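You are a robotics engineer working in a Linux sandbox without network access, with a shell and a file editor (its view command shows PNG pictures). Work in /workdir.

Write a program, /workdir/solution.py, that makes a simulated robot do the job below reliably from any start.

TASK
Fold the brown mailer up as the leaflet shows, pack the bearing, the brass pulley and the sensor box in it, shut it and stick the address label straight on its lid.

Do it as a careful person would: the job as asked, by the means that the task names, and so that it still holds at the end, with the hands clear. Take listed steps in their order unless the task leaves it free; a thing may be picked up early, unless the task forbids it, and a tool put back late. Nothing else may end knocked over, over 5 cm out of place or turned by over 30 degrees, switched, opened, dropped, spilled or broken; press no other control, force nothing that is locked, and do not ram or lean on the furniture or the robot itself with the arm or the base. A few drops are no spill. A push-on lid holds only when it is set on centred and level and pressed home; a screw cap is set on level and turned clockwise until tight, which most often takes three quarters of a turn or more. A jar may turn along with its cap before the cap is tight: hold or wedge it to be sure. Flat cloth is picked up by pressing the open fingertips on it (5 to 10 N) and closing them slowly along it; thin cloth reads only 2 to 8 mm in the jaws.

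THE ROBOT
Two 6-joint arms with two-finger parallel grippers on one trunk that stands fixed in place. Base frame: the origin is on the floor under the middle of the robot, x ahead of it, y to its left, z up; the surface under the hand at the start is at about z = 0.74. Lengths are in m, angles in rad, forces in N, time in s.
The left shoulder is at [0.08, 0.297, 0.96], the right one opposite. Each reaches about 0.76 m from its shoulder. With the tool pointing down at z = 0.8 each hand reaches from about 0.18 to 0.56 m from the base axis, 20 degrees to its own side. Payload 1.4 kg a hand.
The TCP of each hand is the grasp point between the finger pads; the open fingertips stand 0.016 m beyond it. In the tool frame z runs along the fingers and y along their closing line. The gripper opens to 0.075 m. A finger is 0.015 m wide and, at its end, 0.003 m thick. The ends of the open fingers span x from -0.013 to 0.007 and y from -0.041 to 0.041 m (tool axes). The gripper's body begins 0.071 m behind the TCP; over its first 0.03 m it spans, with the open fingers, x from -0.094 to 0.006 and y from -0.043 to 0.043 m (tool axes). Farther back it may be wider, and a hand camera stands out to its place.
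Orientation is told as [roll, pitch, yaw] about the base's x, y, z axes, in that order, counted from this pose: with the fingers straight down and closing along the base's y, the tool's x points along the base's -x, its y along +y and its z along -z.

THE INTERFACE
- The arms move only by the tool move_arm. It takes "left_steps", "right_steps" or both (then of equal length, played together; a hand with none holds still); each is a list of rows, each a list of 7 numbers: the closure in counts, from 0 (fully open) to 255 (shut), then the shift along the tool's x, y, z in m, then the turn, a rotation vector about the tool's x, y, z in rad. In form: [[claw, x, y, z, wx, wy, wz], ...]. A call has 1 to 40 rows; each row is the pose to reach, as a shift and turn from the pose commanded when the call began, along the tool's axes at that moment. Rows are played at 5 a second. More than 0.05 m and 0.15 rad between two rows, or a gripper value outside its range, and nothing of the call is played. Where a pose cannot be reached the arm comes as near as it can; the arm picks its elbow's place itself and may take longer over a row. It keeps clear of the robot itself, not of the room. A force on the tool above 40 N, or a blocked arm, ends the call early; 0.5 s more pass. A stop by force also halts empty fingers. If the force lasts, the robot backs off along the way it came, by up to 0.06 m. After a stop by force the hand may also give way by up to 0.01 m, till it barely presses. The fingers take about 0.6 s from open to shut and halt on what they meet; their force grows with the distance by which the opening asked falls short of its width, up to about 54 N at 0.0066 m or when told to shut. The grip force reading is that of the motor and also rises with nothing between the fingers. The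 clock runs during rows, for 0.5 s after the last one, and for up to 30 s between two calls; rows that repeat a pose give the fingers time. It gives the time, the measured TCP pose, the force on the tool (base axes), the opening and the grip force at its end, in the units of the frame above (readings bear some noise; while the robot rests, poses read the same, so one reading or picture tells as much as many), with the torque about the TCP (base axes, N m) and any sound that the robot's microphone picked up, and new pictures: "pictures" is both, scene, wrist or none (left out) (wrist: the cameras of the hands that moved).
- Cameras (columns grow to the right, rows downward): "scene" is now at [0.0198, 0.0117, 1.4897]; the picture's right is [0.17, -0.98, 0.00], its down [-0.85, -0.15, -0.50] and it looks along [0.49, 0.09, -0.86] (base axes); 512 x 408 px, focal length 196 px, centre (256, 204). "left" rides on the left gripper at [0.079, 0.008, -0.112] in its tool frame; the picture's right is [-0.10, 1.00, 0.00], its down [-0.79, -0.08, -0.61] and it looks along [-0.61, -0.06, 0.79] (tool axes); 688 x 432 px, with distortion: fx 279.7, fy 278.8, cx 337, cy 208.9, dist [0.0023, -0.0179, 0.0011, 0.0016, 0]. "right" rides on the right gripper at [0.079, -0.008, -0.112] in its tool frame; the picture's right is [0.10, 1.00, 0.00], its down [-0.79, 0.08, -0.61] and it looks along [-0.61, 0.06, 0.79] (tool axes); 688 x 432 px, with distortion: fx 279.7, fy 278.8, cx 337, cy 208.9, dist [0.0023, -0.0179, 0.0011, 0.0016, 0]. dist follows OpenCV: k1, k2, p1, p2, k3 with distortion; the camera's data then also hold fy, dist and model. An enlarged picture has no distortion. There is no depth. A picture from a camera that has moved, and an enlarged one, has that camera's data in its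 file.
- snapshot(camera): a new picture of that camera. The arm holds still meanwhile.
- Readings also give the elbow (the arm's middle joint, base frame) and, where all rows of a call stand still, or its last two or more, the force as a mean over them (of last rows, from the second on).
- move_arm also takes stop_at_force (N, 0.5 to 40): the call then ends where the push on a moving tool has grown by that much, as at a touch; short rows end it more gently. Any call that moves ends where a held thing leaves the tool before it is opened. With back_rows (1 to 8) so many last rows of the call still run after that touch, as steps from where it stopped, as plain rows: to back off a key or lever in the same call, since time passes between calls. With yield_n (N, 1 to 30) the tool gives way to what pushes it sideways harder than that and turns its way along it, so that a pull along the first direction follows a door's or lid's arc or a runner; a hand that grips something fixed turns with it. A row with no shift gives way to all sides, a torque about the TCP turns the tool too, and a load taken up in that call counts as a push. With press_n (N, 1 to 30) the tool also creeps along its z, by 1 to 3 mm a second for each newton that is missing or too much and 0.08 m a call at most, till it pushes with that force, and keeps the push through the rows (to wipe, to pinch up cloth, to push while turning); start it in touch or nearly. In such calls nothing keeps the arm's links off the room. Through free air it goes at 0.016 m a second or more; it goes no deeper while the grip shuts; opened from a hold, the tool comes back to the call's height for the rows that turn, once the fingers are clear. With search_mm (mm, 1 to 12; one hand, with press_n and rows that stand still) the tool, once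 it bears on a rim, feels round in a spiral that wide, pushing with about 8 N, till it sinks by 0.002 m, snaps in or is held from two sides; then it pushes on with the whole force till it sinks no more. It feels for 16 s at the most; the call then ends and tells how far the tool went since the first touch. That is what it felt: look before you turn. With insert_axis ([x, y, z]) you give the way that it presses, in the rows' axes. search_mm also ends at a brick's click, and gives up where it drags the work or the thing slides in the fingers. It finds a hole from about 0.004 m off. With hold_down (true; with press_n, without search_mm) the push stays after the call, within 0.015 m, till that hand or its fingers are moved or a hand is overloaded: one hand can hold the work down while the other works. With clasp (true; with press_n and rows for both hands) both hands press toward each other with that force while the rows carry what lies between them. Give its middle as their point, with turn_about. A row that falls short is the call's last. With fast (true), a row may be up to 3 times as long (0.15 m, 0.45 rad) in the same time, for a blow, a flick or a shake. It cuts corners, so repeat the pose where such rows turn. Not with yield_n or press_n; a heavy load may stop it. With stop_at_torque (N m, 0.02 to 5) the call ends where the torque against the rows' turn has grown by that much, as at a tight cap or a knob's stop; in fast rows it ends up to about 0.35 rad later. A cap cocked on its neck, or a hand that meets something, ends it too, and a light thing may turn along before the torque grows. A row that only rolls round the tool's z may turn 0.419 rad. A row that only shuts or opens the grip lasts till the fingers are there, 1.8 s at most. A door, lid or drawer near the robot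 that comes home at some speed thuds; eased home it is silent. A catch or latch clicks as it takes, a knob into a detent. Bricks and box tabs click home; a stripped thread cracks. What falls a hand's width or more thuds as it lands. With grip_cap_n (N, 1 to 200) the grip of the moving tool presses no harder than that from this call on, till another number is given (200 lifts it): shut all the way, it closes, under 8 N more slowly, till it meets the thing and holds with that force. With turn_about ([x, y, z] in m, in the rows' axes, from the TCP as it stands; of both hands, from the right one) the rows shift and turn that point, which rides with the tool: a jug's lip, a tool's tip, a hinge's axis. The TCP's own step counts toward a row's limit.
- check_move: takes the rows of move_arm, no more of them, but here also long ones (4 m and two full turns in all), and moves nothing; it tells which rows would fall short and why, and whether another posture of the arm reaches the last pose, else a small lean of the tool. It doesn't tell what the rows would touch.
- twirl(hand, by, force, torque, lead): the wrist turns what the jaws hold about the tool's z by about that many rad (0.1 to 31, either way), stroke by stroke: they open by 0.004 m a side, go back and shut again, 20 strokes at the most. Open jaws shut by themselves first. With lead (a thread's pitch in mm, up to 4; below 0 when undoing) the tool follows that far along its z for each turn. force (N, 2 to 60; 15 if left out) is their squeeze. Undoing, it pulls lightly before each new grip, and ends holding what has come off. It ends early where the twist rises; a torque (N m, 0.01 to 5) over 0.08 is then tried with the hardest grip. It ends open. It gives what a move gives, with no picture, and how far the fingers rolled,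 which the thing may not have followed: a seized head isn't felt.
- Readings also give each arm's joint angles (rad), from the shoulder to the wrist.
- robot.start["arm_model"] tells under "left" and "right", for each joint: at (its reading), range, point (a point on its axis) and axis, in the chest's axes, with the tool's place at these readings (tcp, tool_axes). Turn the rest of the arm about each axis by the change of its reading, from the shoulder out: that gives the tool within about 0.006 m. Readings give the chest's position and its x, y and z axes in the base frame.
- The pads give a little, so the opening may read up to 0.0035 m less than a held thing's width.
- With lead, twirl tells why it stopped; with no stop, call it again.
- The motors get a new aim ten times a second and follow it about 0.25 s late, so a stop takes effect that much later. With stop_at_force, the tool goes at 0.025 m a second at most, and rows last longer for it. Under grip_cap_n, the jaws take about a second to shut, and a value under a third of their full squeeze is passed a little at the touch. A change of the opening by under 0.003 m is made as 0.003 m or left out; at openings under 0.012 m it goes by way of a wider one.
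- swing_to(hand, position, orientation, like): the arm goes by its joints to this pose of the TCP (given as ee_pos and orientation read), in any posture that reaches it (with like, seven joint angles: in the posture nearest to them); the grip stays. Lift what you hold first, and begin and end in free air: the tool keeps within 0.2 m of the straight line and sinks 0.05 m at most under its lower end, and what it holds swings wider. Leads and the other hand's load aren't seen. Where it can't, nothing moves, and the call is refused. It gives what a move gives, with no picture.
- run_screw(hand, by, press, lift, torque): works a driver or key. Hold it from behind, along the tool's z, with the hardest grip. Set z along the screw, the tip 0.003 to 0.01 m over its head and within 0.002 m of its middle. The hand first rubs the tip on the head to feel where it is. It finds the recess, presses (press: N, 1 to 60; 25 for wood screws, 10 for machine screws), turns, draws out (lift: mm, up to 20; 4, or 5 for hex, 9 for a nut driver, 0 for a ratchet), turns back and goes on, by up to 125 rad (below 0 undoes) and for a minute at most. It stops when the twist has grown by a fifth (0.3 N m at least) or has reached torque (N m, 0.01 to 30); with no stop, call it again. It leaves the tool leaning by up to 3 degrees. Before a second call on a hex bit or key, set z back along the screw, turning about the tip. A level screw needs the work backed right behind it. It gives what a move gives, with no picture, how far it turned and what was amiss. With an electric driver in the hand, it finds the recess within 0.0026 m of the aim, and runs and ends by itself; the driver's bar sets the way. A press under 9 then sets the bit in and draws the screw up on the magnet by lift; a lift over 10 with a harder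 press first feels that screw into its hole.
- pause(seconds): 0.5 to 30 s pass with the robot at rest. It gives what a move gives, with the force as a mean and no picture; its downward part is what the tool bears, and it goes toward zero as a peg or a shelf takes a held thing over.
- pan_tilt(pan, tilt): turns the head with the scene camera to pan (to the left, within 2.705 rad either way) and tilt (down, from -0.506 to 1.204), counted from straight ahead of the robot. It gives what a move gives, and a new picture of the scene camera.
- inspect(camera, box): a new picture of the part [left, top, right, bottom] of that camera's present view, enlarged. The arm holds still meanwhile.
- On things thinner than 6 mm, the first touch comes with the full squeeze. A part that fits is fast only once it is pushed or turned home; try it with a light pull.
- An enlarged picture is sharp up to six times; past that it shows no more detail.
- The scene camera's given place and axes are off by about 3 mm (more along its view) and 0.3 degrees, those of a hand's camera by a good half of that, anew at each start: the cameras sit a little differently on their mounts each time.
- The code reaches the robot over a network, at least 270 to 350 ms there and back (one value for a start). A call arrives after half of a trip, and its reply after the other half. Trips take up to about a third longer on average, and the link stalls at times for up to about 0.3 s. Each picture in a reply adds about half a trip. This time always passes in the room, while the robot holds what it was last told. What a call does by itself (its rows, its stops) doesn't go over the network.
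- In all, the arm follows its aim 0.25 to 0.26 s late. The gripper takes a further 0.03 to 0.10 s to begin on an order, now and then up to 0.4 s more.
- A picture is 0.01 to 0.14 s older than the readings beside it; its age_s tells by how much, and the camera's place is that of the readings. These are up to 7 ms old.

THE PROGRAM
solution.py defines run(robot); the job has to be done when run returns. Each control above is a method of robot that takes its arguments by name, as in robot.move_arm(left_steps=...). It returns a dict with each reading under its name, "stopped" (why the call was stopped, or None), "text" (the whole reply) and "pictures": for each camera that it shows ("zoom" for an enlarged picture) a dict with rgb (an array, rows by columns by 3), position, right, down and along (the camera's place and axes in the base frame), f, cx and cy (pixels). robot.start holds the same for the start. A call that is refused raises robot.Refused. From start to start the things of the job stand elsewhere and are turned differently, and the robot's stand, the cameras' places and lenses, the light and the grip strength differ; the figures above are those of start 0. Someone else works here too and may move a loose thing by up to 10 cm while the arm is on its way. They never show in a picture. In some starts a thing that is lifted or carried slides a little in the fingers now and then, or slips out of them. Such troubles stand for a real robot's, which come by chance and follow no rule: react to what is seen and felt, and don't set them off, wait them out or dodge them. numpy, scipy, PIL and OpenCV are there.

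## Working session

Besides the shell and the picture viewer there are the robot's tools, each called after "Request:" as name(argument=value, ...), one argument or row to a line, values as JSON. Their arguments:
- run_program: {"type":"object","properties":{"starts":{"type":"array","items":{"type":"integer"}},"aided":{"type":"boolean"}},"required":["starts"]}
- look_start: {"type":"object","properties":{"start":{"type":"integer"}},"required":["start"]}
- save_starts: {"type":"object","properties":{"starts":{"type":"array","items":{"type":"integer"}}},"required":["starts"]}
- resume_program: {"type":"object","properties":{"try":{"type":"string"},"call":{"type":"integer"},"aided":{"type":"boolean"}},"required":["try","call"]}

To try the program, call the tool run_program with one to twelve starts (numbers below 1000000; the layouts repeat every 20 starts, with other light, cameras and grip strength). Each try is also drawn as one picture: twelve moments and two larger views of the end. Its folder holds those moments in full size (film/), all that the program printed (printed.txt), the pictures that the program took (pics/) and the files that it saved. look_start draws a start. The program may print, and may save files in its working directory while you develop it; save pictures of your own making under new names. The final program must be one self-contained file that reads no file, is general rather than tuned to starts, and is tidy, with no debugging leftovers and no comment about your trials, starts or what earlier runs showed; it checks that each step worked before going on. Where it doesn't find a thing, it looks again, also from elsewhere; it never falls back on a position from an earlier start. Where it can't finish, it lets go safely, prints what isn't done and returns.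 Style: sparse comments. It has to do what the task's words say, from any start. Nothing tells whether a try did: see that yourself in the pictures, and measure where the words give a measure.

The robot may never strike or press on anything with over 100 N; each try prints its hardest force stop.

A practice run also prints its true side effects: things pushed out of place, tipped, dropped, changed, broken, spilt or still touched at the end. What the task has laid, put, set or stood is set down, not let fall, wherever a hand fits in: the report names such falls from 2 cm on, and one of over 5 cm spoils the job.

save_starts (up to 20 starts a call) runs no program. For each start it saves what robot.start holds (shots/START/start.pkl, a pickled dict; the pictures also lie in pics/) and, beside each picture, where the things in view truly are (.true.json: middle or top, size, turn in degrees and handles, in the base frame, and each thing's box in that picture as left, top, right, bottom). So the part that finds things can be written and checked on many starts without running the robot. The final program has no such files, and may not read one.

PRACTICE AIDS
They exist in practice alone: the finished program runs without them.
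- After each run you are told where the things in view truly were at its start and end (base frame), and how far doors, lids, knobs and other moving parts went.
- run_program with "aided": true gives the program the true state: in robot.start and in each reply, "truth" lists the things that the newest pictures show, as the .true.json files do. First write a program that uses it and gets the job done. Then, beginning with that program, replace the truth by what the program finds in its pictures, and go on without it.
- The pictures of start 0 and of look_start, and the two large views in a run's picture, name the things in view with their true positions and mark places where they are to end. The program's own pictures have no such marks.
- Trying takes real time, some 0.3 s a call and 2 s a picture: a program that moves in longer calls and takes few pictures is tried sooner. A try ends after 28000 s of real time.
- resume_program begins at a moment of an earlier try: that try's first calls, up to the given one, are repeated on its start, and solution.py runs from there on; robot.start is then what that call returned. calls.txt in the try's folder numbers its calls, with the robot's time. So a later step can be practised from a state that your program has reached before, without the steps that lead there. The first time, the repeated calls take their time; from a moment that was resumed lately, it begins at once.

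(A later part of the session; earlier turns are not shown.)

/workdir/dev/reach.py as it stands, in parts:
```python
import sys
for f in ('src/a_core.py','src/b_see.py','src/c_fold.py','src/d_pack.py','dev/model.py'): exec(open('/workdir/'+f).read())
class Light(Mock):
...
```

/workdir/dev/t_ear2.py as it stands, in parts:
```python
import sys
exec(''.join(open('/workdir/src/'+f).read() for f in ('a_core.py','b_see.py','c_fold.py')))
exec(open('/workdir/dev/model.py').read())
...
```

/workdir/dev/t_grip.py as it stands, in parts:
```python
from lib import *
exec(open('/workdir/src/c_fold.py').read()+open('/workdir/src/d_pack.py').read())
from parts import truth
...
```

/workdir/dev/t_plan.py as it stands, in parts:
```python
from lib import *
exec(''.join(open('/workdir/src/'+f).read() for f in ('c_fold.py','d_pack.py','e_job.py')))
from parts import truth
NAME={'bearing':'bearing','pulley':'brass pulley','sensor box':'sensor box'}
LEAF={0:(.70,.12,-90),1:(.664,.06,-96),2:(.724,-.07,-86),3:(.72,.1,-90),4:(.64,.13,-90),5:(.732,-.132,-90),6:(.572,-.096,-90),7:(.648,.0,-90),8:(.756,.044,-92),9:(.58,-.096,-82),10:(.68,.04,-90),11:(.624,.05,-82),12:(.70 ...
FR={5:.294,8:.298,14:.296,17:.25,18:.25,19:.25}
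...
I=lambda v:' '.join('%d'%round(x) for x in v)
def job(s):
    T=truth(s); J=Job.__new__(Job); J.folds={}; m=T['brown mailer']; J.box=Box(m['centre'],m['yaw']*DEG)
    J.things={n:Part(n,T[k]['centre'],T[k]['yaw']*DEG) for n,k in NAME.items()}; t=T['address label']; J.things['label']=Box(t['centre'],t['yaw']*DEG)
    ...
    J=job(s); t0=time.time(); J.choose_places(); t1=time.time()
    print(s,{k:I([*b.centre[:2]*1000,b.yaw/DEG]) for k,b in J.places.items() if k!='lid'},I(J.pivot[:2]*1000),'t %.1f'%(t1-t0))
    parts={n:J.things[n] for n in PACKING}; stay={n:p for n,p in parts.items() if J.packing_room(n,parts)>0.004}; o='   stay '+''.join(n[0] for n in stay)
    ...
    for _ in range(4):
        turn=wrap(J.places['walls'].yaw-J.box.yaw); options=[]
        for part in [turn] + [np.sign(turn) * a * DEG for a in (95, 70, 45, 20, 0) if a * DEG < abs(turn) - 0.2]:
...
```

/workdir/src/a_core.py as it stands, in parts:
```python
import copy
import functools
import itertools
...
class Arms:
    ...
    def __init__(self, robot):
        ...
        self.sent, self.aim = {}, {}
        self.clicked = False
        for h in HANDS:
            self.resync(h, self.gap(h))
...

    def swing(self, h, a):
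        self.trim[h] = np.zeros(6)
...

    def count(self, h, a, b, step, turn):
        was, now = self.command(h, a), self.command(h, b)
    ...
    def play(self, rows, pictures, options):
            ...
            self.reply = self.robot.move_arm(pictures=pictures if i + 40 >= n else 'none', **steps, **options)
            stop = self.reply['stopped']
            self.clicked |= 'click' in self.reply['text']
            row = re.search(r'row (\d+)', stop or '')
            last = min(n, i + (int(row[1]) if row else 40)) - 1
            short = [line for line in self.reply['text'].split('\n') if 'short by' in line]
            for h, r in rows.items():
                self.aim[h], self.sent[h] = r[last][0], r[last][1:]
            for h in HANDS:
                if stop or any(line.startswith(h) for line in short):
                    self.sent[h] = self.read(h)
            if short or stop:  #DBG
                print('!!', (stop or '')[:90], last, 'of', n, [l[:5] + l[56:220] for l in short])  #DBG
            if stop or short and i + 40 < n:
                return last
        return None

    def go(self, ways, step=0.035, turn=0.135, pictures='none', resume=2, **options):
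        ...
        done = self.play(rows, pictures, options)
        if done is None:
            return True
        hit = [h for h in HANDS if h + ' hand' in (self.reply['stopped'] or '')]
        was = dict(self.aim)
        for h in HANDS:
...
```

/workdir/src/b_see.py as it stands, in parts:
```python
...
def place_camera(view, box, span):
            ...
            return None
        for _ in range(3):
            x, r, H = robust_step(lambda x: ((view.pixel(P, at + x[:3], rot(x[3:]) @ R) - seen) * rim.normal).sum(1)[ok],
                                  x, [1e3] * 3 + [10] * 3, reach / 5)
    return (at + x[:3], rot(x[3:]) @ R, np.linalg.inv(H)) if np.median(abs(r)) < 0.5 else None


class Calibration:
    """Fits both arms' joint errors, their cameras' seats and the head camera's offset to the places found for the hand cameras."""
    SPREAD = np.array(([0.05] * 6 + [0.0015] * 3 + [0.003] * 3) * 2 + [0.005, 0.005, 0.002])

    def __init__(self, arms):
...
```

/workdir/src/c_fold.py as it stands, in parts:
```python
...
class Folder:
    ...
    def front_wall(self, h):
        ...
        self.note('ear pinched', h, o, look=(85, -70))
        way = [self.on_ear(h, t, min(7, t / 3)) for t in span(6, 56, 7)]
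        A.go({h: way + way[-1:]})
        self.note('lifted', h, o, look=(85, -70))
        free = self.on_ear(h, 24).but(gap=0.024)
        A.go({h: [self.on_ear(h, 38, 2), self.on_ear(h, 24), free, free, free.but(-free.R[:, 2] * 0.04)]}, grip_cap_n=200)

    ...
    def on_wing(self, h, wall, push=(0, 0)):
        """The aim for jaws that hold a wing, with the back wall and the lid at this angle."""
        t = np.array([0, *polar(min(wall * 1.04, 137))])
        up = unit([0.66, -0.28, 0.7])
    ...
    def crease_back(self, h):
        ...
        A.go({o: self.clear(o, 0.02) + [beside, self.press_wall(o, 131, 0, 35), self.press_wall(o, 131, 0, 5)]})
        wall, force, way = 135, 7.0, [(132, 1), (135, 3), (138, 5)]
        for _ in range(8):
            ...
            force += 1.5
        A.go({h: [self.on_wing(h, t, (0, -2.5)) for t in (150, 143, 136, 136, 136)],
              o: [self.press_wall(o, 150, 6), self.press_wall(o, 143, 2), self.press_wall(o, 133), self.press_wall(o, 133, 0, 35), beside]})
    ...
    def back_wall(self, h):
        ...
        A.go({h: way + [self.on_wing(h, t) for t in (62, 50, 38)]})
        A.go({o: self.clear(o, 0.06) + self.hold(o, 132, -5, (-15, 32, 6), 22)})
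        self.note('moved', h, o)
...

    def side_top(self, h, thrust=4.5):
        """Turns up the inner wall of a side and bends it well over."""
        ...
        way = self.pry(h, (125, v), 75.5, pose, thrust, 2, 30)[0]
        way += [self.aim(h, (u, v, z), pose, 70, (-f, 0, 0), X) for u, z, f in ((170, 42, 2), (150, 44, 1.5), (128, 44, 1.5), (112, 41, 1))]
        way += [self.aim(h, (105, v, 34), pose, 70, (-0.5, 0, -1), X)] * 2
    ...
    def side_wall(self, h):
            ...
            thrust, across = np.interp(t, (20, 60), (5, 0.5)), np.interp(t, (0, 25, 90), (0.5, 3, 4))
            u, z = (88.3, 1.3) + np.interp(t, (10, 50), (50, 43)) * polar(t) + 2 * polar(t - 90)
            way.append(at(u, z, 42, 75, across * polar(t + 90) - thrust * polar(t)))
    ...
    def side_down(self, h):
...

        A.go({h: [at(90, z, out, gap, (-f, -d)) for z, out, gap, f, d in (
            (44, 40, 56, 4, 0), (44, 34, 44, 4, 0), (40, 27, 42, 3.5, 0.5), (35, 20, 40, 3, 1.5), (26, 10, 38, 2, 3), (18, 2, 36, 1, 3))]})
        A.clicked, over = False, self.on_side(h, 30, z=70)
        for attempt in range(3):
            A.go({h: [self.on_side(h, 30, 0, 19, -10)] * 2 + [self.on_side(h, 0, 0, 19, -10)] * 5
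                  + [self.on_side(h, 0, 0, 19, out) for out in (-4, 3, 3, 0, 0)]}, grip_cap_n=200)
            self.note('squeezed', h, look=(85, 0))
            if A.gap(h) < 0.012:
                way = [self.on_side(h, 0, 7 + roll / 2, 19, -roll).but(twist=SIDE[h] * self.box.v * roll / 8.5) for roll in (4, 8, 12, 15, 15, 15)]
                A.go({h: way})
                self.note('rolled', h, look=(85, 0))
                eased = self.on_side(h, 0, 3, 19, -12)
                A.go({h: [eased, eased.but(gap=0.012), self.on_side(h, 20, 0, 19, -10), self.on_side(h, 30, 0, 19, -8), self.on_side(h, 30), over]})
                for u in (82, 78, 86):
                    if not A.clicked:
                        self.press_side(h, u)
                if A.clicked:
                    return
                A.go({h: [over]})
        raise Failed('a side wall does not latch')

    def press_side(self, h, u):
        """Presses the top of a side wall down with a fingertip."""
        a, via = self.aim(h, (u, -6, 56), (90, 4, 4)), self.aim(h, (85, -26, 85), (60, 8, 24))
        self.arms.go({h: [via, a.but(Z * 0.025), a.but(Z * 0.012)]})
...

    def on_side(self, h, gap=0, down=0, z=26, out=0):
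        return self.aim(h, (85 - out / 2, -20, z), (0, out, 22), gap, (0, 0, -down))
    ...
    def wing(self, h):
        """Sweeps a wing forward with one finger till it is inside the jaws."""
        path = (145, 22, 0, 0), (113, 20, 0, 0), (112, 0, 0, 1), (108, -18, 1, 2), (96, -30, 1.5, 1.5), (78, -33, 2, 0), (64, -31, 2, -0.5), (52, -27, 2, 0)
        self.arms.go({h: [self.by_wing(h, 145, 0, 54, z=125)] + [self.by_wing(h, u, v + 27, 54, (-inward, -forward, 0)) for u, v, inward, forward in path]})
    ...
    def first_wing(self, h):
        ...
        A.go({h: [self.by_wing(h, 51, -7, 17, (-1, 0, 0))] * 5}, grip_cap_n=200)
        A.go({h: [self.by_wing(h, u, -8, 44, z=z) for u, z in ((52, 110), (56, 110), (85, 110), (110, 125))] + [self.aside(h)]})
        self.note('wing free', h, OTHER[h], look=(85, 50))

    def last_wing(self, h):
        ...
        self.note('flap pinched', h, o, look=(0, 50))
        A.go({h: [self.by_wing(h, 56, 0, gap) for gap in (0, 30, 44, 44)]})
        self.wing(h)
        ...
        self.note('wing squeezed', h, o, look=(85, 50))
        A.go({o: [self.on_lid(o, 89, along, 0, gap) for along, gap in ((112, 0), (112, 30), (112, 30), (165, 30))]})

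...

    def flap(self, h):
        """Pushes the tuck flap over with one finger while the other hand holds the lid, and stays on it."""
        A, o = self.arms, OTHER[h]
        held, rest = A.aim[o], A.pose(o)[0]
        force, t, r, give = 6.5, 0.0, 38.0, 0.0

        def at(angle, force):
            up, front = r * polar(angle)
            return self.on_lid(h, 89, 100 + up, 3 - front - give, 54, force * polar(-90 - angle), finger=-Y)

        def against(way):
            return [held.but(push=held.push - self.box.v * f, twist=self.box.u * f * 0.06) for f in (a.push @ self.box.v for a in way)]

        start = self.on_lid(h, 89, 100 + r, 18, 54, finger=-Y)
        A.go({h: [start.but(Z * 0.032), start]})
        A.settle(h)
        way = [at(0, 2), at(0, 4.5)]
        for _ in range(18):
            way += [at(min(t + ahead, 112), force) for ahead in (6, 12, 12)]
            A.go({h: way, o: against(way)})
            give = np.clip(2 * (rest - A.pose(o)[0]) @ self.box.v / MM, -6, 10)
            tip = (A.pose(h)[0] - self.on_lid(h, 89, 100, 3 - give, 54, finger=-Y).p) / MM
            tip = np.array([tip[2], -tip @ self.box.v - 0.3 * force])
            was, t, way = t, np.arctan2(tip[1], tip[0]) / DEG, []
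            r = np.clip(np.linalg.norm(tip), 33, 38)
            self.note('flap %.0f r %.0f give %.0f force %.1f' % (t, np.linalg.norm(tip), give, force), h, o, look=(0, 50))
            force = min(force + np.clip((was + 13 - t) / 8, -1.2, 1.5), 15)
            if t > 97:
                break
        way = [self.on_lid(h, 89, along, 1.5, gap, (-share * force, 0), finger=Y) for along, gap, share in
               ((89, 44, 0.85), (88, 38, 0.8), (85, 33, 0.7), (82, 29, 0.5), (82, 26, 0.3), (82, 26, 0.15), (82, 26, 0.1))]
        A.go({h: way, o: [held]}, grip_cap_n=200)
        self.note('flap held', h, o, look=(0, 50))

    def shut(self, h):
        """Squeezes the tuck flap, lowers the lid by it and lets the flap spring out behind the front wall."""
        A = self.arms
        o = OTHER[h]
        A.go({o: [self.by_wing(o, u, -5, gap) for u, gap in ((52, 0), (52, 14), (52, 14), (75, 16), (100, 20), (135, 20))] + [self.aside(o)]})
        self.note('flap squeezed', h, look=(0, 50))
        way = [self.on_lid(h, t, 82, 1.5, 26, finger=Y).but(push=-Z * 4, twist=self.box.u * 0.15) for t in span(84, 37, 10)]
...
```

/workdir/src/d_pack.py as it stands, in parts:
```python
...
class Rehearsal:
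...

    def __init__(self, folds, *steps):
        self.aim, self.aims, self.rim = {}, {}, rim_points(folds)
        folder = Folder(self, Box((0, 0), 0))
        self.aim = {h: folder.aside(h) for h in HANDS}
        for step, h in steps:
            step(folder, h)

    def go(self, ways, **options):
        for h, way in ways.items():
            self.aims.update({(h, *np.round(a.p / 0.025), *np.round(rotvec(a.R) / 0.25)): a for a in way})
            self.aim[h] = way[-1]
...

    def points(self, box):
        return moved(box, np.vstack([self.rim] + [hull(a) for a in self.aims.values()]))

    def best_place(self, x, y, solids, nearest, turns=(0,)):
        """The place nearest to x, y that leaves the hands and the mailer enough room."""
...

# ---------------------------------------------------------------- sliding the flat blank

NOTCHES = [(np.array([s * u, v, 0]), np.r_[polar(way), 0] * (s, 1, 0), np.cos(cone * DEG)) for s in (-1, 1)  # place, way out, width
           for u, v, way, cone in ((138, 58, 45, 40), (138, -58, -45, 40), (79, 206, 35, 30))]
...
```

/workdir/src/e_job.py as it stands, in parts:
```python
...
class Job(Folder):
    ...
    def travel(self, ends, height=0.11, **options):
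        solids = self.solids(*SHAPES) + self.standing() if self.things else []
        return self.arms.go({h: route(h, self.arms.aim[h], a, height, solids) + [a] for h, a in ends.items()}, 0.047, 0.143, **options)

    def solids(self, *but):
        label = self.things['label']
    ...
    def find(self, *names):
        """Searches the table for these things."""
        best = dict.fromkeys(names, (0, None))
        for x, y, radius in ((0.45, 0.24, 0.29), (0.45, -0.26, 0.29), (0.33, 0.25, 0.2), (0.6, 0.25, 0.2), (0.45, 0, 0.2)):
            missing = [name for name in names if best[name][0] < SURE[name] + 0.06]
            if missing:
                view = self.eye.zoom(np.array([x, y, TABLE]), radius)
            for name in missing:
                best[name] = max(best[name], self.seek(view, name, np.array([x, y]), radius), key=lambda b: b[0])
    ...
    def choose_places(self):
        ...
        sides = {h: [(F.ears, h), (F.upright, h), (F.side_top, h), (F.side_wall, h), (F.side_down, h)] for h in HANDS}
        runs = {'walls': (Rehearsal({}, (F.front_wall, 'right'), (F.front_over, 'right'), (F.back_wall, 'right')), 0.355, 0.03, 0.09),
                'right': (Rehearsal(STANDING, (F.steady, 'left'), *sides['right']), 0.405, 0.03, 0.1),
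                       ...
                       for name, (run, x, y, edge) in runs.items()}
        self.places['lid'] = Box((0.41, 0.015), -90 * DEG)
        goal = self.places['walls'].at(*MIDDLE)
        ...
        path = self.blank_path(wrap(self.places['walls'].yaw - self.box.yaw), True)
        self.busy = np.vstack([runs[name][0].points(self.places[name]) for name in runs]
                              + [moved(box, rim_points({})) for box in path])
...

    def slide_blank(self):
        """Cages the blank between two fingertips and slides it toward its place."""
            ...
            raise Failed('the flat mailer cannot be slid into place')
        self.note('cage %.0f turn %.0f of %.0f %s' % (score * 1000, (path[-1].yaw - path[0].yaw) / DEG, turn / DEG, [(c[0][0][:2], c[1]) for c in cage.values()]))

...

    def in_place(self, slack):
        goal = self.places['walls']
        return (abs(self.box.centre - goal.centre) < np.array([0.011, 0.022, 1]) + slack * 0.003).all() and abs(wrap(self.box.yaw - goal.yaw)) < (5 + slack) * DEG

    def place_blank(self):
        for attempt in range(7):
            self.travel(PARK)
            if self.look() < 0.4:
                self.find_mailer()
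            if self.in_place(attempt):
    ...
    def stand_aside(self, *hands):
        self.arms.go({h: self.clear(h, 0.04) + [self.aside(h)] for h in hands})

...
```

```bash
cd /workdir; cat > dev/t_m2.py <<'E'
from t_plan import *
F=Folder
class Cmd(Arms):
    def __init__(s): s.shift=np.zeros(3); s.offset={h:np.zeros(6) for h in HANDS}; s.trim={h:np.zeros(6) for h in HANDS}
C=Cmd()
class Rh(Rehearsal):
    def __init__(self,box,steps,lim):
        self.aim={}; self.aims={}; self.lim=lim; f=Folder(self,box); self.f=f; self.aim={h:f.aside(h) for h in HANDS}
        for st,h in steps: self.name=st.__name__; self.k=0; st(f,h)
    def go(self,ways,**o):
        self.k+=1
        for h,way in ways.items():
            d=[]
            for a in way:
                c=Aim(*C.command(h,a),a.gap); P=hull(c); k=np.argmin(np.maximum(TRUNK[0].beside(P),P[:,2]-TABLE-TRUNK[0].top))
                d.append((min(s.distance(P) for s in TRUNK),k,inverse(h,c.p,c.R)[1]))
            i=int(np.argmin([x[0] for x in d]))
            if d[i][0]<self.lim: print('  ',self.name,self.k,h,'aim %d/%d'%(i,len(way)),'trunk %.0f pt %d'%(d[i][0]*1000,d[i][1]-len(JAWS)),'reach %.2f'%min(x[2] for x in d))
            self.aim[h]=way[-1]
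        self.clicked=True
if __name__=='__main__':
  for b in ((.337,.068,-95),(.305,.03,-82)):
    print(b); Rh(Box(b[:2],b[2]*DEG),[(F.front_wall,'right'),(F.front_over,'right'),(F.back_wall,'right')],0.02)
  for b in ((.342,.13,-90),):
    print(b); Rh(Box(b[:2],b[2]*DEG),[(F.steady,'left')]+[(s,'right') for s in (F.ears,F.upright,F.side_top,F.side_wall,F.side_down)],0.03)
E
cd dev; time python3 t_m2.py
```

```text
(0.337, 0.068, -95)
   front_wall 1 right aim 10/11 trunk -4 pt 5 reach 0.90
   front_wall 2 right aim 0/15 trunk -3 pt 5 reach 0.91
   front_wall 3 right aim 9/10 trunk 0 pt 4 reach 0.97
   front_wall 4 right aim 0/11 trunk 6 pt 4 reach 0.66
   front_wall 5 right aim 0/10 trunk 15 pt 4 reach 0.73
   front_over 1 right aim 0/15 trunk -8 pt 6 reach 0.54
   back_wall 8 right aim 9/11 trunk 20 pt 11 reach 0.36
   back_wall 11 right aim 0/2 trunk 20 pt 11 reach 0.34
   back_wall 12 right aim 0/5 trunk 19 pt 11 reach 0.34
(0.305, 0.03, -82)
   front_wall 1 right aim 10/11 trunk -7 pt 7 reach 0.76
   front_wall 1 left aim 9/10 trunk 10 pt 4 reach 0.64
   front_wall 2 right aim 0/15 trunk -6 pt 7 reach 0.77
   front_wall 3 right aim 8/10 trunk -6 pt 6 reach 0.82
   front_wall 4 right aim 5/11 trunk 18 pt 6 reach 0.79
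   front_over 1 right aim 3/15 trunk -8 pt -5 reach 0.32
   back_wall 7 left aim 11/12 trunk -12 pt 7 reach 0.41
   back_wall 8 right aim 9/11 trunk 16 pt 11 reach 0.26
   back_wall 9 left aim 0/5 trunk 12 pt 7 reach 0.45
   back_wall 11 right aim 0/2 trunk 16 pt 11 reach 0.23
   back_wall 12 right aim 0/5 trunk 15 pt 11 reach 0.23
(0.342, 0.13, -90)
   ears 4 right aim 0/3 trunk 14 pt 7 reach 0.61
   ears 5 right aim 0/14 trunk 28 pt 7 reach 0.74
   upright 2 right aim 3/6 trunk 3 pt 7 reach 0.93
   upright 3 right aim 5/6 trunk 17 pt 5 reach 0.84
   side_top 1 right aim 9/10 trunk 16 pt 5 reach 0.84
   side_top 2 right aim 0/14 trunk 17 pt 5 reach 0.85
   side_top 3 right aim 10/12 trunk 22 pt 5 reach 0.93
   side_top 4 right aim 0/4 trunk 23 pt 5 reach 0.89
   side_wall 1 right aim 9/10 trunk 23 pt 7 reach 0.60
   side_wall 2 right aim 0/18 trunk 29 pt 7 reach 0.63
   side_down 1 right aim 4/6 trunk 23 pt 7 reach 0.85
   side_down 2 right aim 7/12 trunk 27 pt 5 reach 0.79
   side_down 3 right aim 3/6 trunk 4 pt 7 reach 0.55
   side_down 4 right aim 0/6 trunk 24 pt 5 reach 0.74
real	0m3.859s
user	0m3.611s
sys	0m0.250s
```

```bash
cd /workdir; cp -r src src_old4; python3 - <<'E'
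import re
def sub(f,a,b,n=1):
    s=open(f).read(); assert s.count(a)>=1,(f,a); open(f,'w').write(s.replace(a,b) if n==0 else s.replace(a,b,n))
def between(f,a,b,new):
    s=open(f).read(); i=s.index(a); j=s.index(b,i); open(f,'w').write(s[:i]+new+s[j:])
A,C,D,E='src/a_core.py','src/c_fold.py','src/d_pack.py','src/e_job.py'
sub(A,"        self.clicked = False\n","        self.clicked, self.unsure = False, set()\n")
between(A,"    def swing(self","    def count(self",'''    def reseat(self, *hands):
        """Rows count from the last command, which a call cut short leaves in doubt; a swing in free air fixes it anew."""
        for h in self.unsure & set(hands):
            self.trim[h] = np.zeros(6)
            p, R = self.command(h, self.aim[h])
            with contextlib.suppress(self.robot.Refused):
                self.reply = self.robot.swing_to(hand=h, position=(p - TIP * R[:, 2]).tolist(),
                                                 orientation=Rotation.from_matrix(R @ DOWN).as_euler('xyz').tolist())
                self.sent[h] = p, R
                self.unsure.remove(h)

''')
sub(A,"import copy\n","import contextlib\nimport copy\n")
between(A,"            stop = self.reply['stopped']\n","        return None\n",'''            self.clicked |= 'click' in self.reply['text']
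            stop, short = self.reply['stopped'], re.search(r'row (\\d+): the arm would meet', self.reply['text'])
            row = re.search(r'row (\\d+)', stop or '')
            last = min(n, i + (int(row[1]) if row else int(short[1]) - 1 if short else 40)) - 1
            if last >= 0:
                for h, r in rows.items():
                    self.aim[h], self.sent[h] = r[last][0], r[last][1:]
            if stop or 'short by' in self.reply['text']:
                self.unsure.update(HANDS)
                print('!!', (stop or '')[:90], last, 'of', n, [l[:5] + l[56:220] for l in self.reply['text'].split('\\n') if 'short by' in l])  #DBG
            if stop or short:
                return last
''')
sub(A,'''        if done is None:
            return True
        hit = [h for h in HANDS if h + ' hand' in (self.reply['stopped'] or '')]
''','''        if not self.reply['stopped']:
            return done is None
        hit = [h for h in HANDS if h + ' hand' in self.reply['stopped']]
''')
# back crease
between(C,"        wall, force, way = 135, 7.0","        A.go({h: [self.on_wing(h, t, (0, -2.5))",'''        way = [(132, 1), (135, 3), (138, 5), (143, 7), (148, 9), (152, 11), (155, 13), (157, 15)] + [(158, 16.5)] * 3
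        A.go({h: [self.on_wing(h, t, (0, -2)) for t, _ in way], o: [self.press_wall(o, t, f) for t, f in way]})
        self.note('wall down', h, o, look=(0, 51))
''')
sub(C,"min(wall * 1.04, 137)","min(wall * 1.04, 141)")
sub(C,"for t in span(6, 56, 7)]\n        A.go({h: way + way[-1:]})","for t in span(6, 64, 7)]\n        A.go({h: way + way[-1:]})")
sub(C,"self.on_ear(h, t, min(7, t / 3))","self.on_ear(h, t, min(7.5, t / 3))")
sub(C,"free = self.on_ear(h, 24).but(gap=0.024)\n        A.go({h: [self.on_ear(h, 38, 2), self.on_ear(h, 24),","free = self.on_ear(h, 28).but(gap=0.024)\n        A.go({h: [self.on_ear(h, 44, 2), self.on_ear(h, 28),")
sub(C,"self.hold(o, 132, -5, (-15, 32, 6), 22)","self.hold(o, 132, -5, (-15, 32, -6), 22)")
sub(C,"np.interp(t, (10, 50), (50, 43))","np.interp(t, (10, 50, 90), (50, 43, 39))")
between(C,"        A.go({h: [at(90, z, out, gap, (-f, -d))","    def on_side(self",'''        A.go({h: [at(90, z, out, gap, (-f, -d)) for z, out, gap, f, d in (
            (40, 40, 56, 4, 0.5), (39, 34, 44, 4, 1), (37, 27, 42, 3.5, 1), (33, 20, 40, 3, 1.5), (26, 10, 38, 2, 3), (20, 2, 36, 1, 3))]})
        A.clicked = False

        def rolled(roll, down, grip):
            return self.on_side(h, 0, down, 20, -roll).but(twist=SIDE[h] * self.box.v * min(1, roll / 8) * grip / 30)

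        A.go({h: [at(90, 20, 0, gap, (-1, -2)) for gap in (28, 20, 14)] + [rolled(0, 2, 0)] * 8}, grip_cap_n=10)
        self.note('light', h, look=(85, 0))
        for name, grip, way in (
                ('dragged', 10, [rolled(0, down, 0) for down in (6, 11, 16, 20, 23, 26, 26, 26, 2)]),
                ('rolled', 20, [rolled(roll, 10, 20) for roll in (6, 12, 18, 24, 24)]),
                ('rolled back', 10, [rolled(roll, 8, 10) for roll in (18, 12, 6, 0, -3, -3, 0, 0)]),
                ('hard', 54, [rolled(roll, 7 + roll / 2, 54) for roll in (0, 0, 4, 8, 12, 15, 15, 15)]),
                ('hard back', 10, [rolled(roll, 8, 10) for roll in (15, 12, 6, 0, -3, -3, 0, 0)]),
                ('dragged again', 10, [rolled(0, down, 0) for down in (6, 11, 16, 20, 23, 26, 26, 26, 2)])):
            if not A.clicked:
                A.go({h: way}, grip_cap_n=grip)
                self.note(name, h, look=(85, 0))
        if not A.clicked:
            raise Failed('a side wall does not latch')
        A.go({h: [self.on_side(h, 0, 0, 20)] + [self.on_side(h, 30, 0, 20)] * 3 + [self.on_side(h, 30, z=70)]}, grip_cap_n=200)

''')
sub(C,"def side_top(self, h, thrust=4.5)","def side_top(self, h, thrust=4)")
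sub(C,"for u, z, f in ((170, 42, 2), (150, 44, 1.5), (128, 44, 1.5), (112, 41, 1))]","for u, z, f in ((170, 42, 2), (150, 44, 1.5), (128, 44, 1.5), (112, 41, 1))]")
sub(C,"for u, z in ((52, 110), (56, 110), (85, 110), (110, 125))]","for u, z in ((52, 110), (56, 110), (85, 110), (110, 125))]")
between(C,"        A.go({h: [self.by_wing(h, u, -8, 44, z=z)","        self.note('wing free'","        A.go({h: [self.by_wing(h, u, -7, gap) for u, gap in ((62, 17), (75, 17), (100, 20), (135, 20))] + [self.aside(h)]})\n")
between(E,"    def fold_ears(self, h):","    def take_front(self",'''    def fold_ears(self, h):
        self.ears(h)
        self.folds.update({f'{h} front ear': 88, f'{h} back ear': 88})
        self.stand_aside(h)
        if f'{OTHER[h]} outer' not in self.folds:
            self.look('back', 'lid', f'{h} wing')
            self.upright(h)
            self.stand_aside(h)
        self.look('back', 'lid', f'{h} wing')

    def fold_side(self, h):
        for thrust in (4, 5.5, 7, 5):
            self.side_top(h, thrust)
            self.folds.update({f'{h} top': 55, f'{h} inner': 25})
            self.look(f'{h} top')
            if self.folds[f'{h} top'] > 30:
                break
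        self.side_wall(h)
        self.side_down(h)
        self.folds.update({f'{h} outer': 90, f'{h} top': 90, f'{h} inner': 90})

''')
sub(E,"        self.arms.go({h: self.clear(h, 0.04) + [self.aside(h)] for h in hands})\n","        self.arms.go({h: self.clear(h, 0.02) + [self.aside(h)] for h in hands})\n        self.arms.reseat(*hands)\n")
sub(E,"        return self.arms.go({h: route(h, self.arms.aim[h], a, height, solids) + [a] for h, a in ends.items()}, 0.047, 0.143, **options)\n",
"        self.arms.go({h: route(h, self.arms.aim[h], a, height, solids) + [a] for h, a in ends.items()}, 0.047, 0.143, **options)\n        self.arms.reseat(*ends)\n")
E
grep -n "swing\|travel(" src/*.py | grep -v "^src/e[0-9]" | cut -c1-150; cat dev/t_ear3.py | head -30; ls dev
```

```text
src/a_core.py:177:        """Rows count from the last command, which a call cut short leaves in doubt; a swing in free air fixes it anew."""
src/a_core.py:182:                self.reply = self.robot.swing_to(hand=h, position=(p - TIP * R[:, 2]).tolist(),
src/e_job.py:16:    def travel(self, ends, height=0.11, **options):
src/e_job.py:64:        self.travel(PARK, 0.2)
src/e_job.py:88:            self.travel(PARK)
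src/e_job.py:143:            self.travel({h: part.grip(yaw, *grip, 0.055), 'right': PARK['right']}, 0.055)
src/e_job.py:162:            self.travel({h: PARK[h]})
src/e_job.py:182:        self.travel({h: at(36)}, 0.04, resume=0)
src/e_job.py:199:            self.travel(PARK)
src/e_job.py:241:        self.travel({h: a.but(Z * 0.025) for h, a in above.items()})
src/e_job.py:270:            self.travel(PARK)
src/e_job.py:294:                self.travel({h: self.aside(h) for h in HANDS})
src/e_job.py:367:        self.travel({h: at((-215, entry[1] - 18), 34)}, 0.04, resume=0)
src/e_job.py:394:            self.travel({'left': PARK['left']}, 0.07)
src/e_job.py:405:        self.travel({h: self.aside(h) for h in HANDS})
src/e_job.py:443:        self.travel({h: at(slope, 0.035)}, 0.1)
src/e_job.py:462:        self.travel({h: at(29).but(Z * 0.04)}, 0.12)
src/e_job.py:473:        self.travel({h: PARK[h].but(gap=0.012)})
src/e_job.py:483:        self.travel(PARK)
exec(open('/workdir/dev/t_ear.py').read().split("if __name__")[0])
h,box='right',Box((0.405,0.01),-90*DEG)
F=Folder(None,box)
cl=cloud(box,[{'front':88,'back':b,'lid':l,'rwing':w,'rfe':e} for b,l,w,e in ((80,0,0,0),(89,2,6,90))],skip=('rbe','lbe','lfe','lwing'),step=3)
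import itertools
for t in (-30,0,30,55,70,85,100,120,140,156):
    res=[]
    for pose in itertools.product((-10,5,20,35,50,65,80,90,100),(40,46,52,58),(16,24,32,38,44)):
        a=at(F,h,1,t,pose); r=inverse(h,a.p,a.R)[1]
        if r<0.15: continue
        m,W=fast(h,a,cl); res.append((round(m[0]*1000),pose,m[1][:4]+'/'+m[2]))
    res.sort(key=lambda r:-r[0]); best={}
    for r in res: best.setdefault(r[1][0],r)
    print(t,' '.join('%d%s'%(r[0],str(r[1]).replace(' ','')) for k,r in sorted(best.items()) if r[0]>-3))
an1.py
an2.py
base.py
cal.pkl
chk.py
chk1.py
chk2.py
dp.py
fake.py
lab.py
lay.py
lib.py
model.py
mont.py
mot.py
opt.py
opt2.py
pack.py
parts.py
reach.py
reach2.py
t_ear.py
t_ear2.py
t_ear3.py
t_grip.py
t_jam.py
t_m.py
t_m2.py
t_p2.py
t_plan.py
t_see.py
t_see2.py
t_see3.py
tools.py
top.py
tpl.py
vis0.py
```

```bash
cd /workdir; cat > dev/ed.py <<'E'
A,B,C,D,E,XD=['/workdir/src/'+f for f in ('a_core.py','b_see.py','c_fold.py','d_pack.py','e_job.py','x_dbg.py')]
def sub(f,a,b,n=1):
    s=open(f).read(); assert s.count(a)>=1,(f,a); open(f,'w').write(s.replace(a,b) if n==0 else s.replace(a,b,n))
def between(f,a,b,new):
    s=open(f).read(); i=s.index(a); j=s.index(b,i+1); open(f,'w').write(s[:i]+new+s[j:])
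E
python3 - <<'E'
exec(open('/workdir/dev/ed.py').read())
between(C,"    def flap(self, h):","    def shut(self",'''    def flap(self, h):
        """Pushes the tuck flap over with one finger while the other hand holds the lid, then squeezes it against the lid."""
        A, o = self.arms, OTHER[h]
        held, rest, bias = A.aim[o], None, 0.0

        def at(angle, force, lead=0):
            up, front = r * polar(angle + lead)
            return self.on_lid(h, 89, 100 + up, 3 - front - give, 54, force * polar(-90 - angle - lead / 3), finger=-Y)

        def push(way):
            A.go({h: way, o: [held.but(push=held.push - self.box.v * f, twist=self.box.u * f * 0.06) for f in (a.push @ self.box.v for a in way)]})
            tip = (A.pose(h)[0] - self.on_lid(h, 89, 100, 3, 54, finger=-Y).p) / MM
            return np.array([tip[2], -tip @ self.box.v - 0.3 * np.linalg.norm(way[-1].push)])

        for _ in range(3):
            force, t, r, give = 7.0, 10.0, 39.0, bias
            start = self.on_lid(h, 89, 100 + r, 20, 54, finger=-Y)
            A.go({h: [start.but(Z * 0.032), start], o: [held] * 2})
            A.settle(h)
            tip = push([at(0, 2), at(4, 4), at(8, 5), at(8, 5)])
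            if rest is None:
                rest, bias = A.pose(o)[0], np.clip(tip[1] - 6.5, -8, 12)
            for _ in range(16):
                tip = push([at(t, force, min(lead, 112 - t)) for lead in (6, 12, 12)])
                give = bias + np.clip(2 * (rest - A.pose(o)[0]) @ self.box.v / MM, -6, 10)
                tip[1] -= give
                was, t, r = t, np.arctan2(tip[1], tip[0]) / DEG, np.clip(np.linalg.norm(tip) + 2, 35, 39)
                self.note('flap %.0f r %.0f give %.0f force %.1f' % (t, np.linalg.norm(tip), give, force), h, o, look=(0, 50))
                force = min(force + np.clip((was + 13 - t) / 8, -1.2, 1.2), 14)
                if t > 95 or np.linalg.norm(tip) < 20:
                    break
            if t > 95:
                way = [self.on_lid(h, 89, along, 1.5 - give / 2, gap, (-share * force, 0), finger=Y) for along, gap, share in
                       ((89, 44, 0.85), (88, 38, 0.8), (85, 33, 0.7), (82, 29, 0.5), (82, 26, 0.3), (82, 26, 0.15), (82, 26, 0.1))]
                A.go({h: way, o: [held]}, grip_cap_n=200)
                self.note('flap held', h, o, look=(0, 50))
                if (A.pose(h)[0] - way[-1].p) @ self.box.v < 0.009:
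                    return
            A.go({h: [A.aim[h].but(push=0 * Z, twist=0 * Z, gap=0.054)] * 2, o: [held] * 2})
        raise Failed('the tuck flap does not fold')

''')
sub(C,"path = (145, 22, 0, 0), (113, 20, 0, 0), (112, 0, 0, 1), (108, -18, 1, 2)","path = (145, 22, 0, 0), (111, 20, 0, 0), (110, 0, 0.5, 1), (107, -18, 1, 2)")
between(C,"        A.go({h: [self.by_wing(h, 56, 0, gap) for gap in (0, 30, 44, 44)]})","        A.go({o: [self.on_lid(o, 89, along, 0, gap) for along, gap in ((112, 0)",'''        for _ in range(3):
            A.go({h: [self.by_wing(h, 56, 0, gap) for gap in (0, 30, 44, 44)]})
            self.wing(h)
            A.go({h: [self.by_wing(h, 51, -7, 17, (-1, 0, 0))] * 2 + [self.by_wing(h, 52, -1.3, 0)] * 4 + [self.by_wing(h, 52, -1.3, 0, (0, 0, -7))]})
            self.note('wing squeezed', h, o, look=(85, 50))
            if A.gap(h) > 1.4 * CARD:
                break
        else:
            raise Failed('a wing of the lid does not fold')
''')
between(E,"    def fold_wings(self):","    def lid_angle(",'''    def fold_wings(self):
        self.travel({h: self.aside(h) for h in HANDS})
        self.hold_lid('left')
        self.note('lid held', 'left')
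        for _ in range(3):
            self.first_wing('right')
            self.folds.update({'right wing': 85, 'lid': 0})
            self.look('right wing')
            if self.folds['right wing'] > 45:
                break
        self.last_wing('left')

''')
sub(E,"        best = dict.fromkeys(names, (0, None))\n","""        best = dict.fromkeys(names, (0, None))
        for name in self.things.keys() & names:
            centre = self.things[name].centre
            score, place = self.seek(self.eye.zoom(centre, 0.1), name, centre, 0.02)
            best[name] = score + 0.2, place
""")
# planner
between(D,"    def best_place(self","\n\n# ---------------------------------------------------------------- sliding",'''    def clearance(self, box, solids, front):
        """The room that the mailer and the hands have from the things round them and from the table's edge."""
        P = moved(box, self.cloud)
        return min([box.centre[0] - front - self.edge] + [s.distance(P) for s in TRUNK + solids])

    def freedom(self, box, arms):
        """The room that the commands have from the robot's body and from the ends of its reach."""
        aims = [(key[0], a.but(p=moved(box, a.p), R=box.R @ a.R, push=box.R @ a.push, twist=box.R @ a.twist)) for key, a in self.aims.items()]
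        near = np.vstack([hull(Aim(*arms.command(h, a), a.gap)) for h, a in aims if a.push.any()])
        return min([inverse(h, a.p, a.R)[1] / 10 for h, a in aims] + [s.distance(near) for s in TRUNK])

    def best_place(self, x, y, turns, solids, front, arms):
        """The place nearest to x, y that leaves enough room, and that room."""
        best = (-np.inf, None, None)
        shifts = itertools.product(np.arange(-0.06, 0.051, 0.01), np.arange(-0.06, 0.17, 0.02), turns)
        for cost, dx, dy, turn in sorted((np.hypot(dx, dy / 2) / 20 + abs(turn) / 1e4, dx, dy, turn) for dx, dy, turn in shifts):
            box = Box((x + dx, y + dy), (turn - 90) * DEG)
            if 0.018 - cost > best[0] and (space := min(0.018, self.clearance(box, solids, front))) - cost > best[0]:
                space = min(space, self.freedom(box, arms))
                best = max(best, (space - cost, box, space), key=lambda b: b[0])
        return best[1:]
''')
sub(D,"    def __init__(self, folds, *steps):\n        self.aim, self.aims, self.rim = {}, {}, rim_points(folds)\n","    def __init__(self, folds, edge, *steps):\n        self.aim, self.aims, self.edge = {}, {}, edge\n")
sub(D,"            step(folder, h)\n","            step(folder, h)\n        self.cloud = np.vstack([rim_points(folds)] + [hull(a) for a in self.aims.values()])\n")
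sub(D,"*np.round(rotvec(a.R) / 0.25)): a for a in way})","*np.round(rotvec(a.R) / 0.25), *np.round(a.push / 8)): a for a in way})")
between(D,"    def points(self, box):","    def clearance(","")
between(E,"        runs = {'walls': (Rehearsal","        self.places['lid']",'''        self.walls = Rehearsal({}, 0.075, (F.front_wall, 'right'), (F.front_over, 'right'), (F.back_wall, 'right'))
        runs = {'walls': (self.walls, 0.36, 0.03, (0, -8, 8, 16, 24)),
                'right': (Rehearsal(STANDING, 0.085, (F.steady, 'left'), *sides['right']), 0.405, 0.03, (0,)),
                'left': (Rehearsal(STANDING, 0.085, (F.hold_side, 'right'), *sides['left']), 0.405, -0.01, (0,))}
        self.places, self.space = {}, {}
        for name, (run, *near) in runs.items():
            self.places[name], self.space[name] = run.best_place(*near, fixed, self.front, self.arms)
''')
sub(E,"np.vstack([runs[name][0].points(self.places[name]) for name in runs]","np.vstack([moved(self.places[name], runs[name][0].cloud) for name in runs]")
between(E,"    def in_place(self","    def place_blank(",'''    def in_place(self, slack):
        goal = self.places['walls']
        if np.linalg.norm(self.box.centre - goal.centre) > 0.035 or abs(wrap(self.box.yaw - goal.yaw)) > 10 * DEG:
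            return False
        space = min(self.walls.clearance(self.box, self.solids(), self.front), self.walls.freedom(self.box, self.arms))
        self.note('space %.0f' % (space * 1000))
        return space > min(0.008, self.space['walls'] - 0.003) - slack * MM

''')
between(E,"    def slide_blank(self):","        self.note('cage",'''    def best_slide(self):
        """The room, the cage and the path for the next slide of the blank; a large turn may be made in parts."""
        turn, best = wrap(self.places['walls'].yaw - self.box.yaw), (-np.inf, None, None)
        for part in [turn] + [np.sign(turn) * a * DEG for a in (95, 70, 45, 20, 0) if a * DEG < abs(turn) - 0.2]:
            path = self.blank_path(part, part == turn)
            if best[0] < 0.008 and (abs(part) > 0.3 or part == turn or np.linalg.norm(self.pivot - self.box.at(*MIDDLE)) > 0.05):
                best = max(best, (*best_cage(path, self.solids(), self.front), path), key=lambda b: b[0])
        return best

    def slide_blank(self):
        """Cages the blank between two fingertips and slides it toward its place."""
        A, (score, cage, path) = self.arms, self.best_slide()
        if cage is None:
            raise Failed('the flat mailer cannot be slid into place')
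''')
sub(E,"(path[-1].yaw - path[0].yaw) / DEG, turn / DEG, [","(path[-1].yaw - path[0].yaw) / DEG, wrap(self.places['walls'].yaw - self.box.yaw) / DEG, [")
sub(XD,"'pivot', I(F.pivot","'space', I([1000 * s for s in F.space.values()]), 'pivot', I(F.pivot")
sub('/workdir/dev/t_plan.py',"J=Job.__new__(Job); J.folds={};","J=Job.__new__(Job); J.arms=Cmd(); J.folds={};")
sub('/workdir/dev/t_plan.py',"def job(s):","class Cmd(Arms):\n    def __init__(s): s.shift=np.zeros(3); s.offset={h:np.zeros(6) for h in HANDS}; s.trim={h:np.zeros(6) for h in HANDS}\ndef job(s):")
sub('/workdir/dev/t_plan.py',"9:(.58,-.096,-82),10:(.68,.04,-90),11:(.624,.05,-82)","9:(.688,-.112,-82),10:(.808,-.008,-90),11:(.648,-.084,-82)")
sub('/workdir/dev/t_plan.py',"4:(.64,.13,-90),5:(.732,-.132,-90),6:(.572,-.096,-90)","4:(.76,.008,-82),5:(.872,-.168,-90),6:(.572,-.112,-90)")
sub('/workdir/dev/t_plan.py',"I(J.pivot[:2]*1000),","'space',I([1000*x for x in J.space.values()]),I(J.pivot[:2]*1000),")
between('/workdir/dev/t_plan.py',"        turn=wrap(J.places","        cl=[","        turn=wrap(J.places['walls'].yaw-J.box.yaw); sc,cage,path=J.best_slide()\n        if cage is None: o+=' NONE'; break\n        last=np.linalg.norm(path[-1].centre-J.places['walls'].centre)<1e-4 and abs(wrap(path[-1].yaw-J.places['walls'].yaw))<1e-3\n")
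E
cd dev; (python3 t_plan.py 4 6 16 5 13 > /tmp/p1.txt 2>&1 &  python3 t_plan.py 11 8 14 10 0 > /tmp/p2.txt 2>&1; wait); cat /tmp/p1.txt /tmp/p2.txt | cut -c1-260
```

```text
4 {'walls': '350 70 -90', 'right': '405 150 -90', 'left': '395 30 -90'} space 18 18 18 391 70 t 3.8
   stay  | s sp 71 g(15 15 0 75)->(500 420 0) | p sp 55 g(4 15 0 75)->(360 420 0) | b sp 19 g(294 15 0 75)->(300 340 0) rooms 17 30 34 t 9.1
    [25: turn 56/56 clear 88/42 -138 -58 0 0;138 58 0 0] t 1.6
6 {'walls': '330 150 -90', 'right': '395 30 -90', 'left': '405 -10 -90'} space -1 18 18 351 160 t 13.3
   stay  | s sp 16 g(86 15 0 75)->(500 420 0) | b sp 12 g(-41 -25 0 75)->(360 440 0) | p sp 14 g(357 15 0 75)->(560 340 0) rooms 23 16 30 t 8.0
    [16: turn -60/-60 clear 49/0 -138 58 0 -8;138 -58 0 0] t 1.7
16 {'walls': '350 90 -90', 'right': '365 170 -90', 'left': '405 90 -90'} space 15 18 18 391 100 t 25.8
   stay bs | p sp 43 g(-7 15 0 75)->(420 460 0) rooms 5 22 6 t 13.1
    [22: turn 70/110 clear 7/10 -138 -58 0 34;79 206 40 0] [25: turn 40/40 clear 26/26 -138 -58 0 0;138 58 0 0] t 3.9
5 {'walls': '390 30 -98', 'right': '405 30 -90', 'left': '405 -10 -90'} space 18 18 18 431 24 t 5.3
   stay  | s sp 20 g(-81 15 0 75)->(504 320 0) | p sp 25 g(355 15 0 75)->(424 420 0) | b sp 15 g(1 42 0 75)->(344 360 0) rooms 16 38 29 t 8.6
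    [13: turn -43/-43 clear 151/75 -138 58 0 0;138 -58 0 0] t 2.1
13 {'walls': '350 70 -90', 'right': '425 130 -90', 'left': '405 30 -90'} space 18 18 18 391 70 t 3.9
   stay bp | s sp 21 g(86 15 0 75)->(460 460 0) rooms 19 17 45 t 2.4
    [23: turn -70/-161 clear 42/30 79 206 -40 -8;-138 -58 0 0] [22: turn -91/-91 clear 46/32 -138 58 -40 -8;138 -58 0 22] t 2.8
11 {'walls': '350 30 -90', 'right': '405 30 -90', 'left': '405 -10 -90'} space 18 18 18 391 30 t 0.9
   stay p | s sp 37 g(-6 0 0 75)->(500 400 0) | b sp 19 g(10 15 0 75)->(320 300 0) rooms 12 9 45 t 19.5
    [25: turn -40/-40 clear 61/20 -138 58 0 0;138 -58 0 0] t 1.5
8 {'walls': '400 30 -98', 'right': '405 30 -90', 'left': '405 -10 -90'} space 18 18 18 441 24 t 6.2
   stay p | b sp 41 g(-1 28 0 75)->(388 380 0) | s sp 15 g(51 42 14 75)->(508 400 0) rooms 23 20 45 t 4.5
    [20: turn -39/-39 clear 41/71 -138 58 0 0;138 -58 0 0] t 1.7
14 {'walls': '390 50 -98', 'right': '405 30 -90', 'left': '405 -10 -90'} space 18 18 18 431 44 t 5.3
   stay  | s sp 16 g(29 42 0 75)->(506 340 0) | b sp 28 g(356 15 0 75)->(366 380 0) | p sp 22 g(5 42 0 75)->(446 460 0) rooms 23 46 29 t 7.9
    [25: turn 2/2 clear 52/75 -138 -58 0 0;138 58 0 0] t 0.9
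10 {'walls': '350 70 -90', 'right': '375 70 -90', 'left': '405 -10 -90'} space 18 18 18 391 70 t 2.7
   stay b | p sp 13 g(329 15 0 75)->(440 380 0) | s sp 66 g(-22 15 0 75)->(540 320 0) rooms 23 37 24 t 5.7
    [23: turn 45/146 clear 119/84 138 -58 0 0;-79 206 0 -8] [24: turn 101/101 clear 98/34 -138 -58 80 10;138 58 0 0] t 4.6
0 {'walls': '350 50 -90', 'right': '405 90 -90', 'left': '405 -10 -90'} space 18 18 18 391 50 t 1.9
   stay bp | s sp 15 g(55 28 0 75)->(440 360 0) rooms 23 34 22 t 2.4
    [25: turn 0/0 clear 40/56 -138 58 0 0;138 -58 0 0] t 1.2
```

```bash
cd /workdir/dev; cat > t_m3.py <<'E'
from t_m2 import *
J=job(6); fixed=J.solids(*SHAPES)
W=Rehearsal({}, 0.075, (F.front_wall, 'right'), (F.front_over, 'right'), (F.back_wall, 'right'))
for turn in (-8,0,8,16,24,32):
    o=[]
    for y in (-.03,.03,.07,.11,.15,.19):
        best=(-1,)
        for x in np.arange(.29,.38,.01):
            b=Box((x,y),(turn-90)*DEG); l=fixed[0].distance(moved(b,W.cloud))
            if l>0.004: best=(x,l)
        if best[0]>0:
            b=Box((best[0],y),(turn-90)*DEG)
            r=min(inverse(k[0],moved(b,a.p),b.R@a.R)[1] for k,a in W.aims.items())
            o.append('(%.0f %.0f) lf %.0f cl %.0f fr %.0f re %.0f'%(best[0]*1000,y*1000,best[1]*1000,1000*W.clearance(b,[],J.front),1000*W.freedom(b,J.arms),r*100))
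    print(turn,' | '.join(o))
for b in ((.31,.03,-90),):
    print(b); Rh(Box(b[:2],b[2]*DEG),[(F.front_wall,'right'),(F.front_over,'right'),(F.back_wall,'right')],0.016)
E
python3 t_m3.py; ls ../runs/086_start46/pics | head -5
```

```text
-8 (310 -30) lf 4 cl -33 fr -34 re 1 | (310 30) lf 4 cl -33 fr -35 re 16 | (310 70) lf 4 cl -33 fr -35 re 29 | (310 110) lf 11 cl -33 fr -35 re 42 | (320 150) lf 6 cl -23 fr -27 re 23 | (340 190) lf 5 cl -12 fr -10 re -10
0 (310 -30) lf 9 cl -19 fr -20 re 7 | (310 30) lf 9 cl -19 fr -20 re 19 | (310 70) lf 9 cl -19 fr -20 re 30 | (310 110) lf 9 cl -19 fr -20 re 31 | (320 150) lf 5 cl -9 fr -10 re 5 | (330 190) lf 7 cl 1 fr -23 re -23
8 (300 -30) lf 8 cl -13 fr -12 re 6 | (300 30) lf 8 cl -13 fr -12 re 18 | (300 70) lf 8 cl -13 fr -12 re 21 | (300 110) lf 8 cl -13 fr -12 re 19 | (300 150) lf 8 cl -13 fr -12 re -2 | (300 190) lf 8 cl -13 fr -24 re -24
16 
24 
32 
(0.31, 0.03, -90)
   front_wall 1 right aim 10/11 trunk -20 pt 5 reach 0.72
   front_wall 2 right aim 0/15 trunk -19 pt 5 reach 0.73
   front_wall 3 right aim 8/10 trunk -17 pt 4 reach 0.78
   front_wall 4 right aim 1/11 trunk -2 pt 4 reach 0.62
   front_wall 5 right aim 0/11 trunk 2 pt 4 reach 0.66
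   front_wall 6 right aim 1/5 trunk 10 pt 4 reach 0.69
   front_over 1 right aim 0/15 trunk -12 pt 6 reach 0.34
   back_wall 8 right aim 9/11 trunk -2 pt 11 reach 0.18
   back_wall 10 right aim 8/11 trunk -4 pt 11 reach 0.15
   back_wall 11 right aim 0/5 trunk -3 pt 11 reach 0.16
000_left.json
000_left.png
000_right.json
000_right.png
000_scene.json
```

Request:
look_start(
  start=6,
)

```text
time_s: 0.0
left_ee_pos: [0.2621, 0.0738, 1.0033]
left_orientation: [-0.007, 0.003, -0.003]
left_ft_force: [0.1, 0.1, 0.5]
left_moment: [0.02, 0.05, 0.01]
left_finger_gap: 0.075
left_gripper_force: 0.0
left_joint angles: [0.74, 0.241, 0.0, 1.463, 1.435, 1.564, 0.737]
left_elbow: [0.1212, 0.2441, 1.2161]
right_ee_pos: [0.2945, -0.1529, 1.006]
right_orientation: [-0.002, 0.016, 0.002]
right_ft_force: [0.5, -0.5, 0.1]
right_moment: [-0.01, -0.01, 0.02]
right_finger_gap: 0.075
right_gripper_force: 0.1
right_joint angles: [0.483, 0.183, 0.0, 1.525, 1.449, 1.566, 0.482]
right_elbow: [0.1201, -0.268, 1.2201]
chest position: [0.0, -0.0001, 0.9601]
chest axes: [[1.0, 0.0, 0.0], [0.0, 1.0, 0.0], [0.0, 0.0, 1.0]]
head pan, tilt: [-0.25, 1.073]
pictures: runs/087_start6/pics/000_scene.png, runs/087_start6/pics/000_right.png, runs/087_start6/pics/000_left.png
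```

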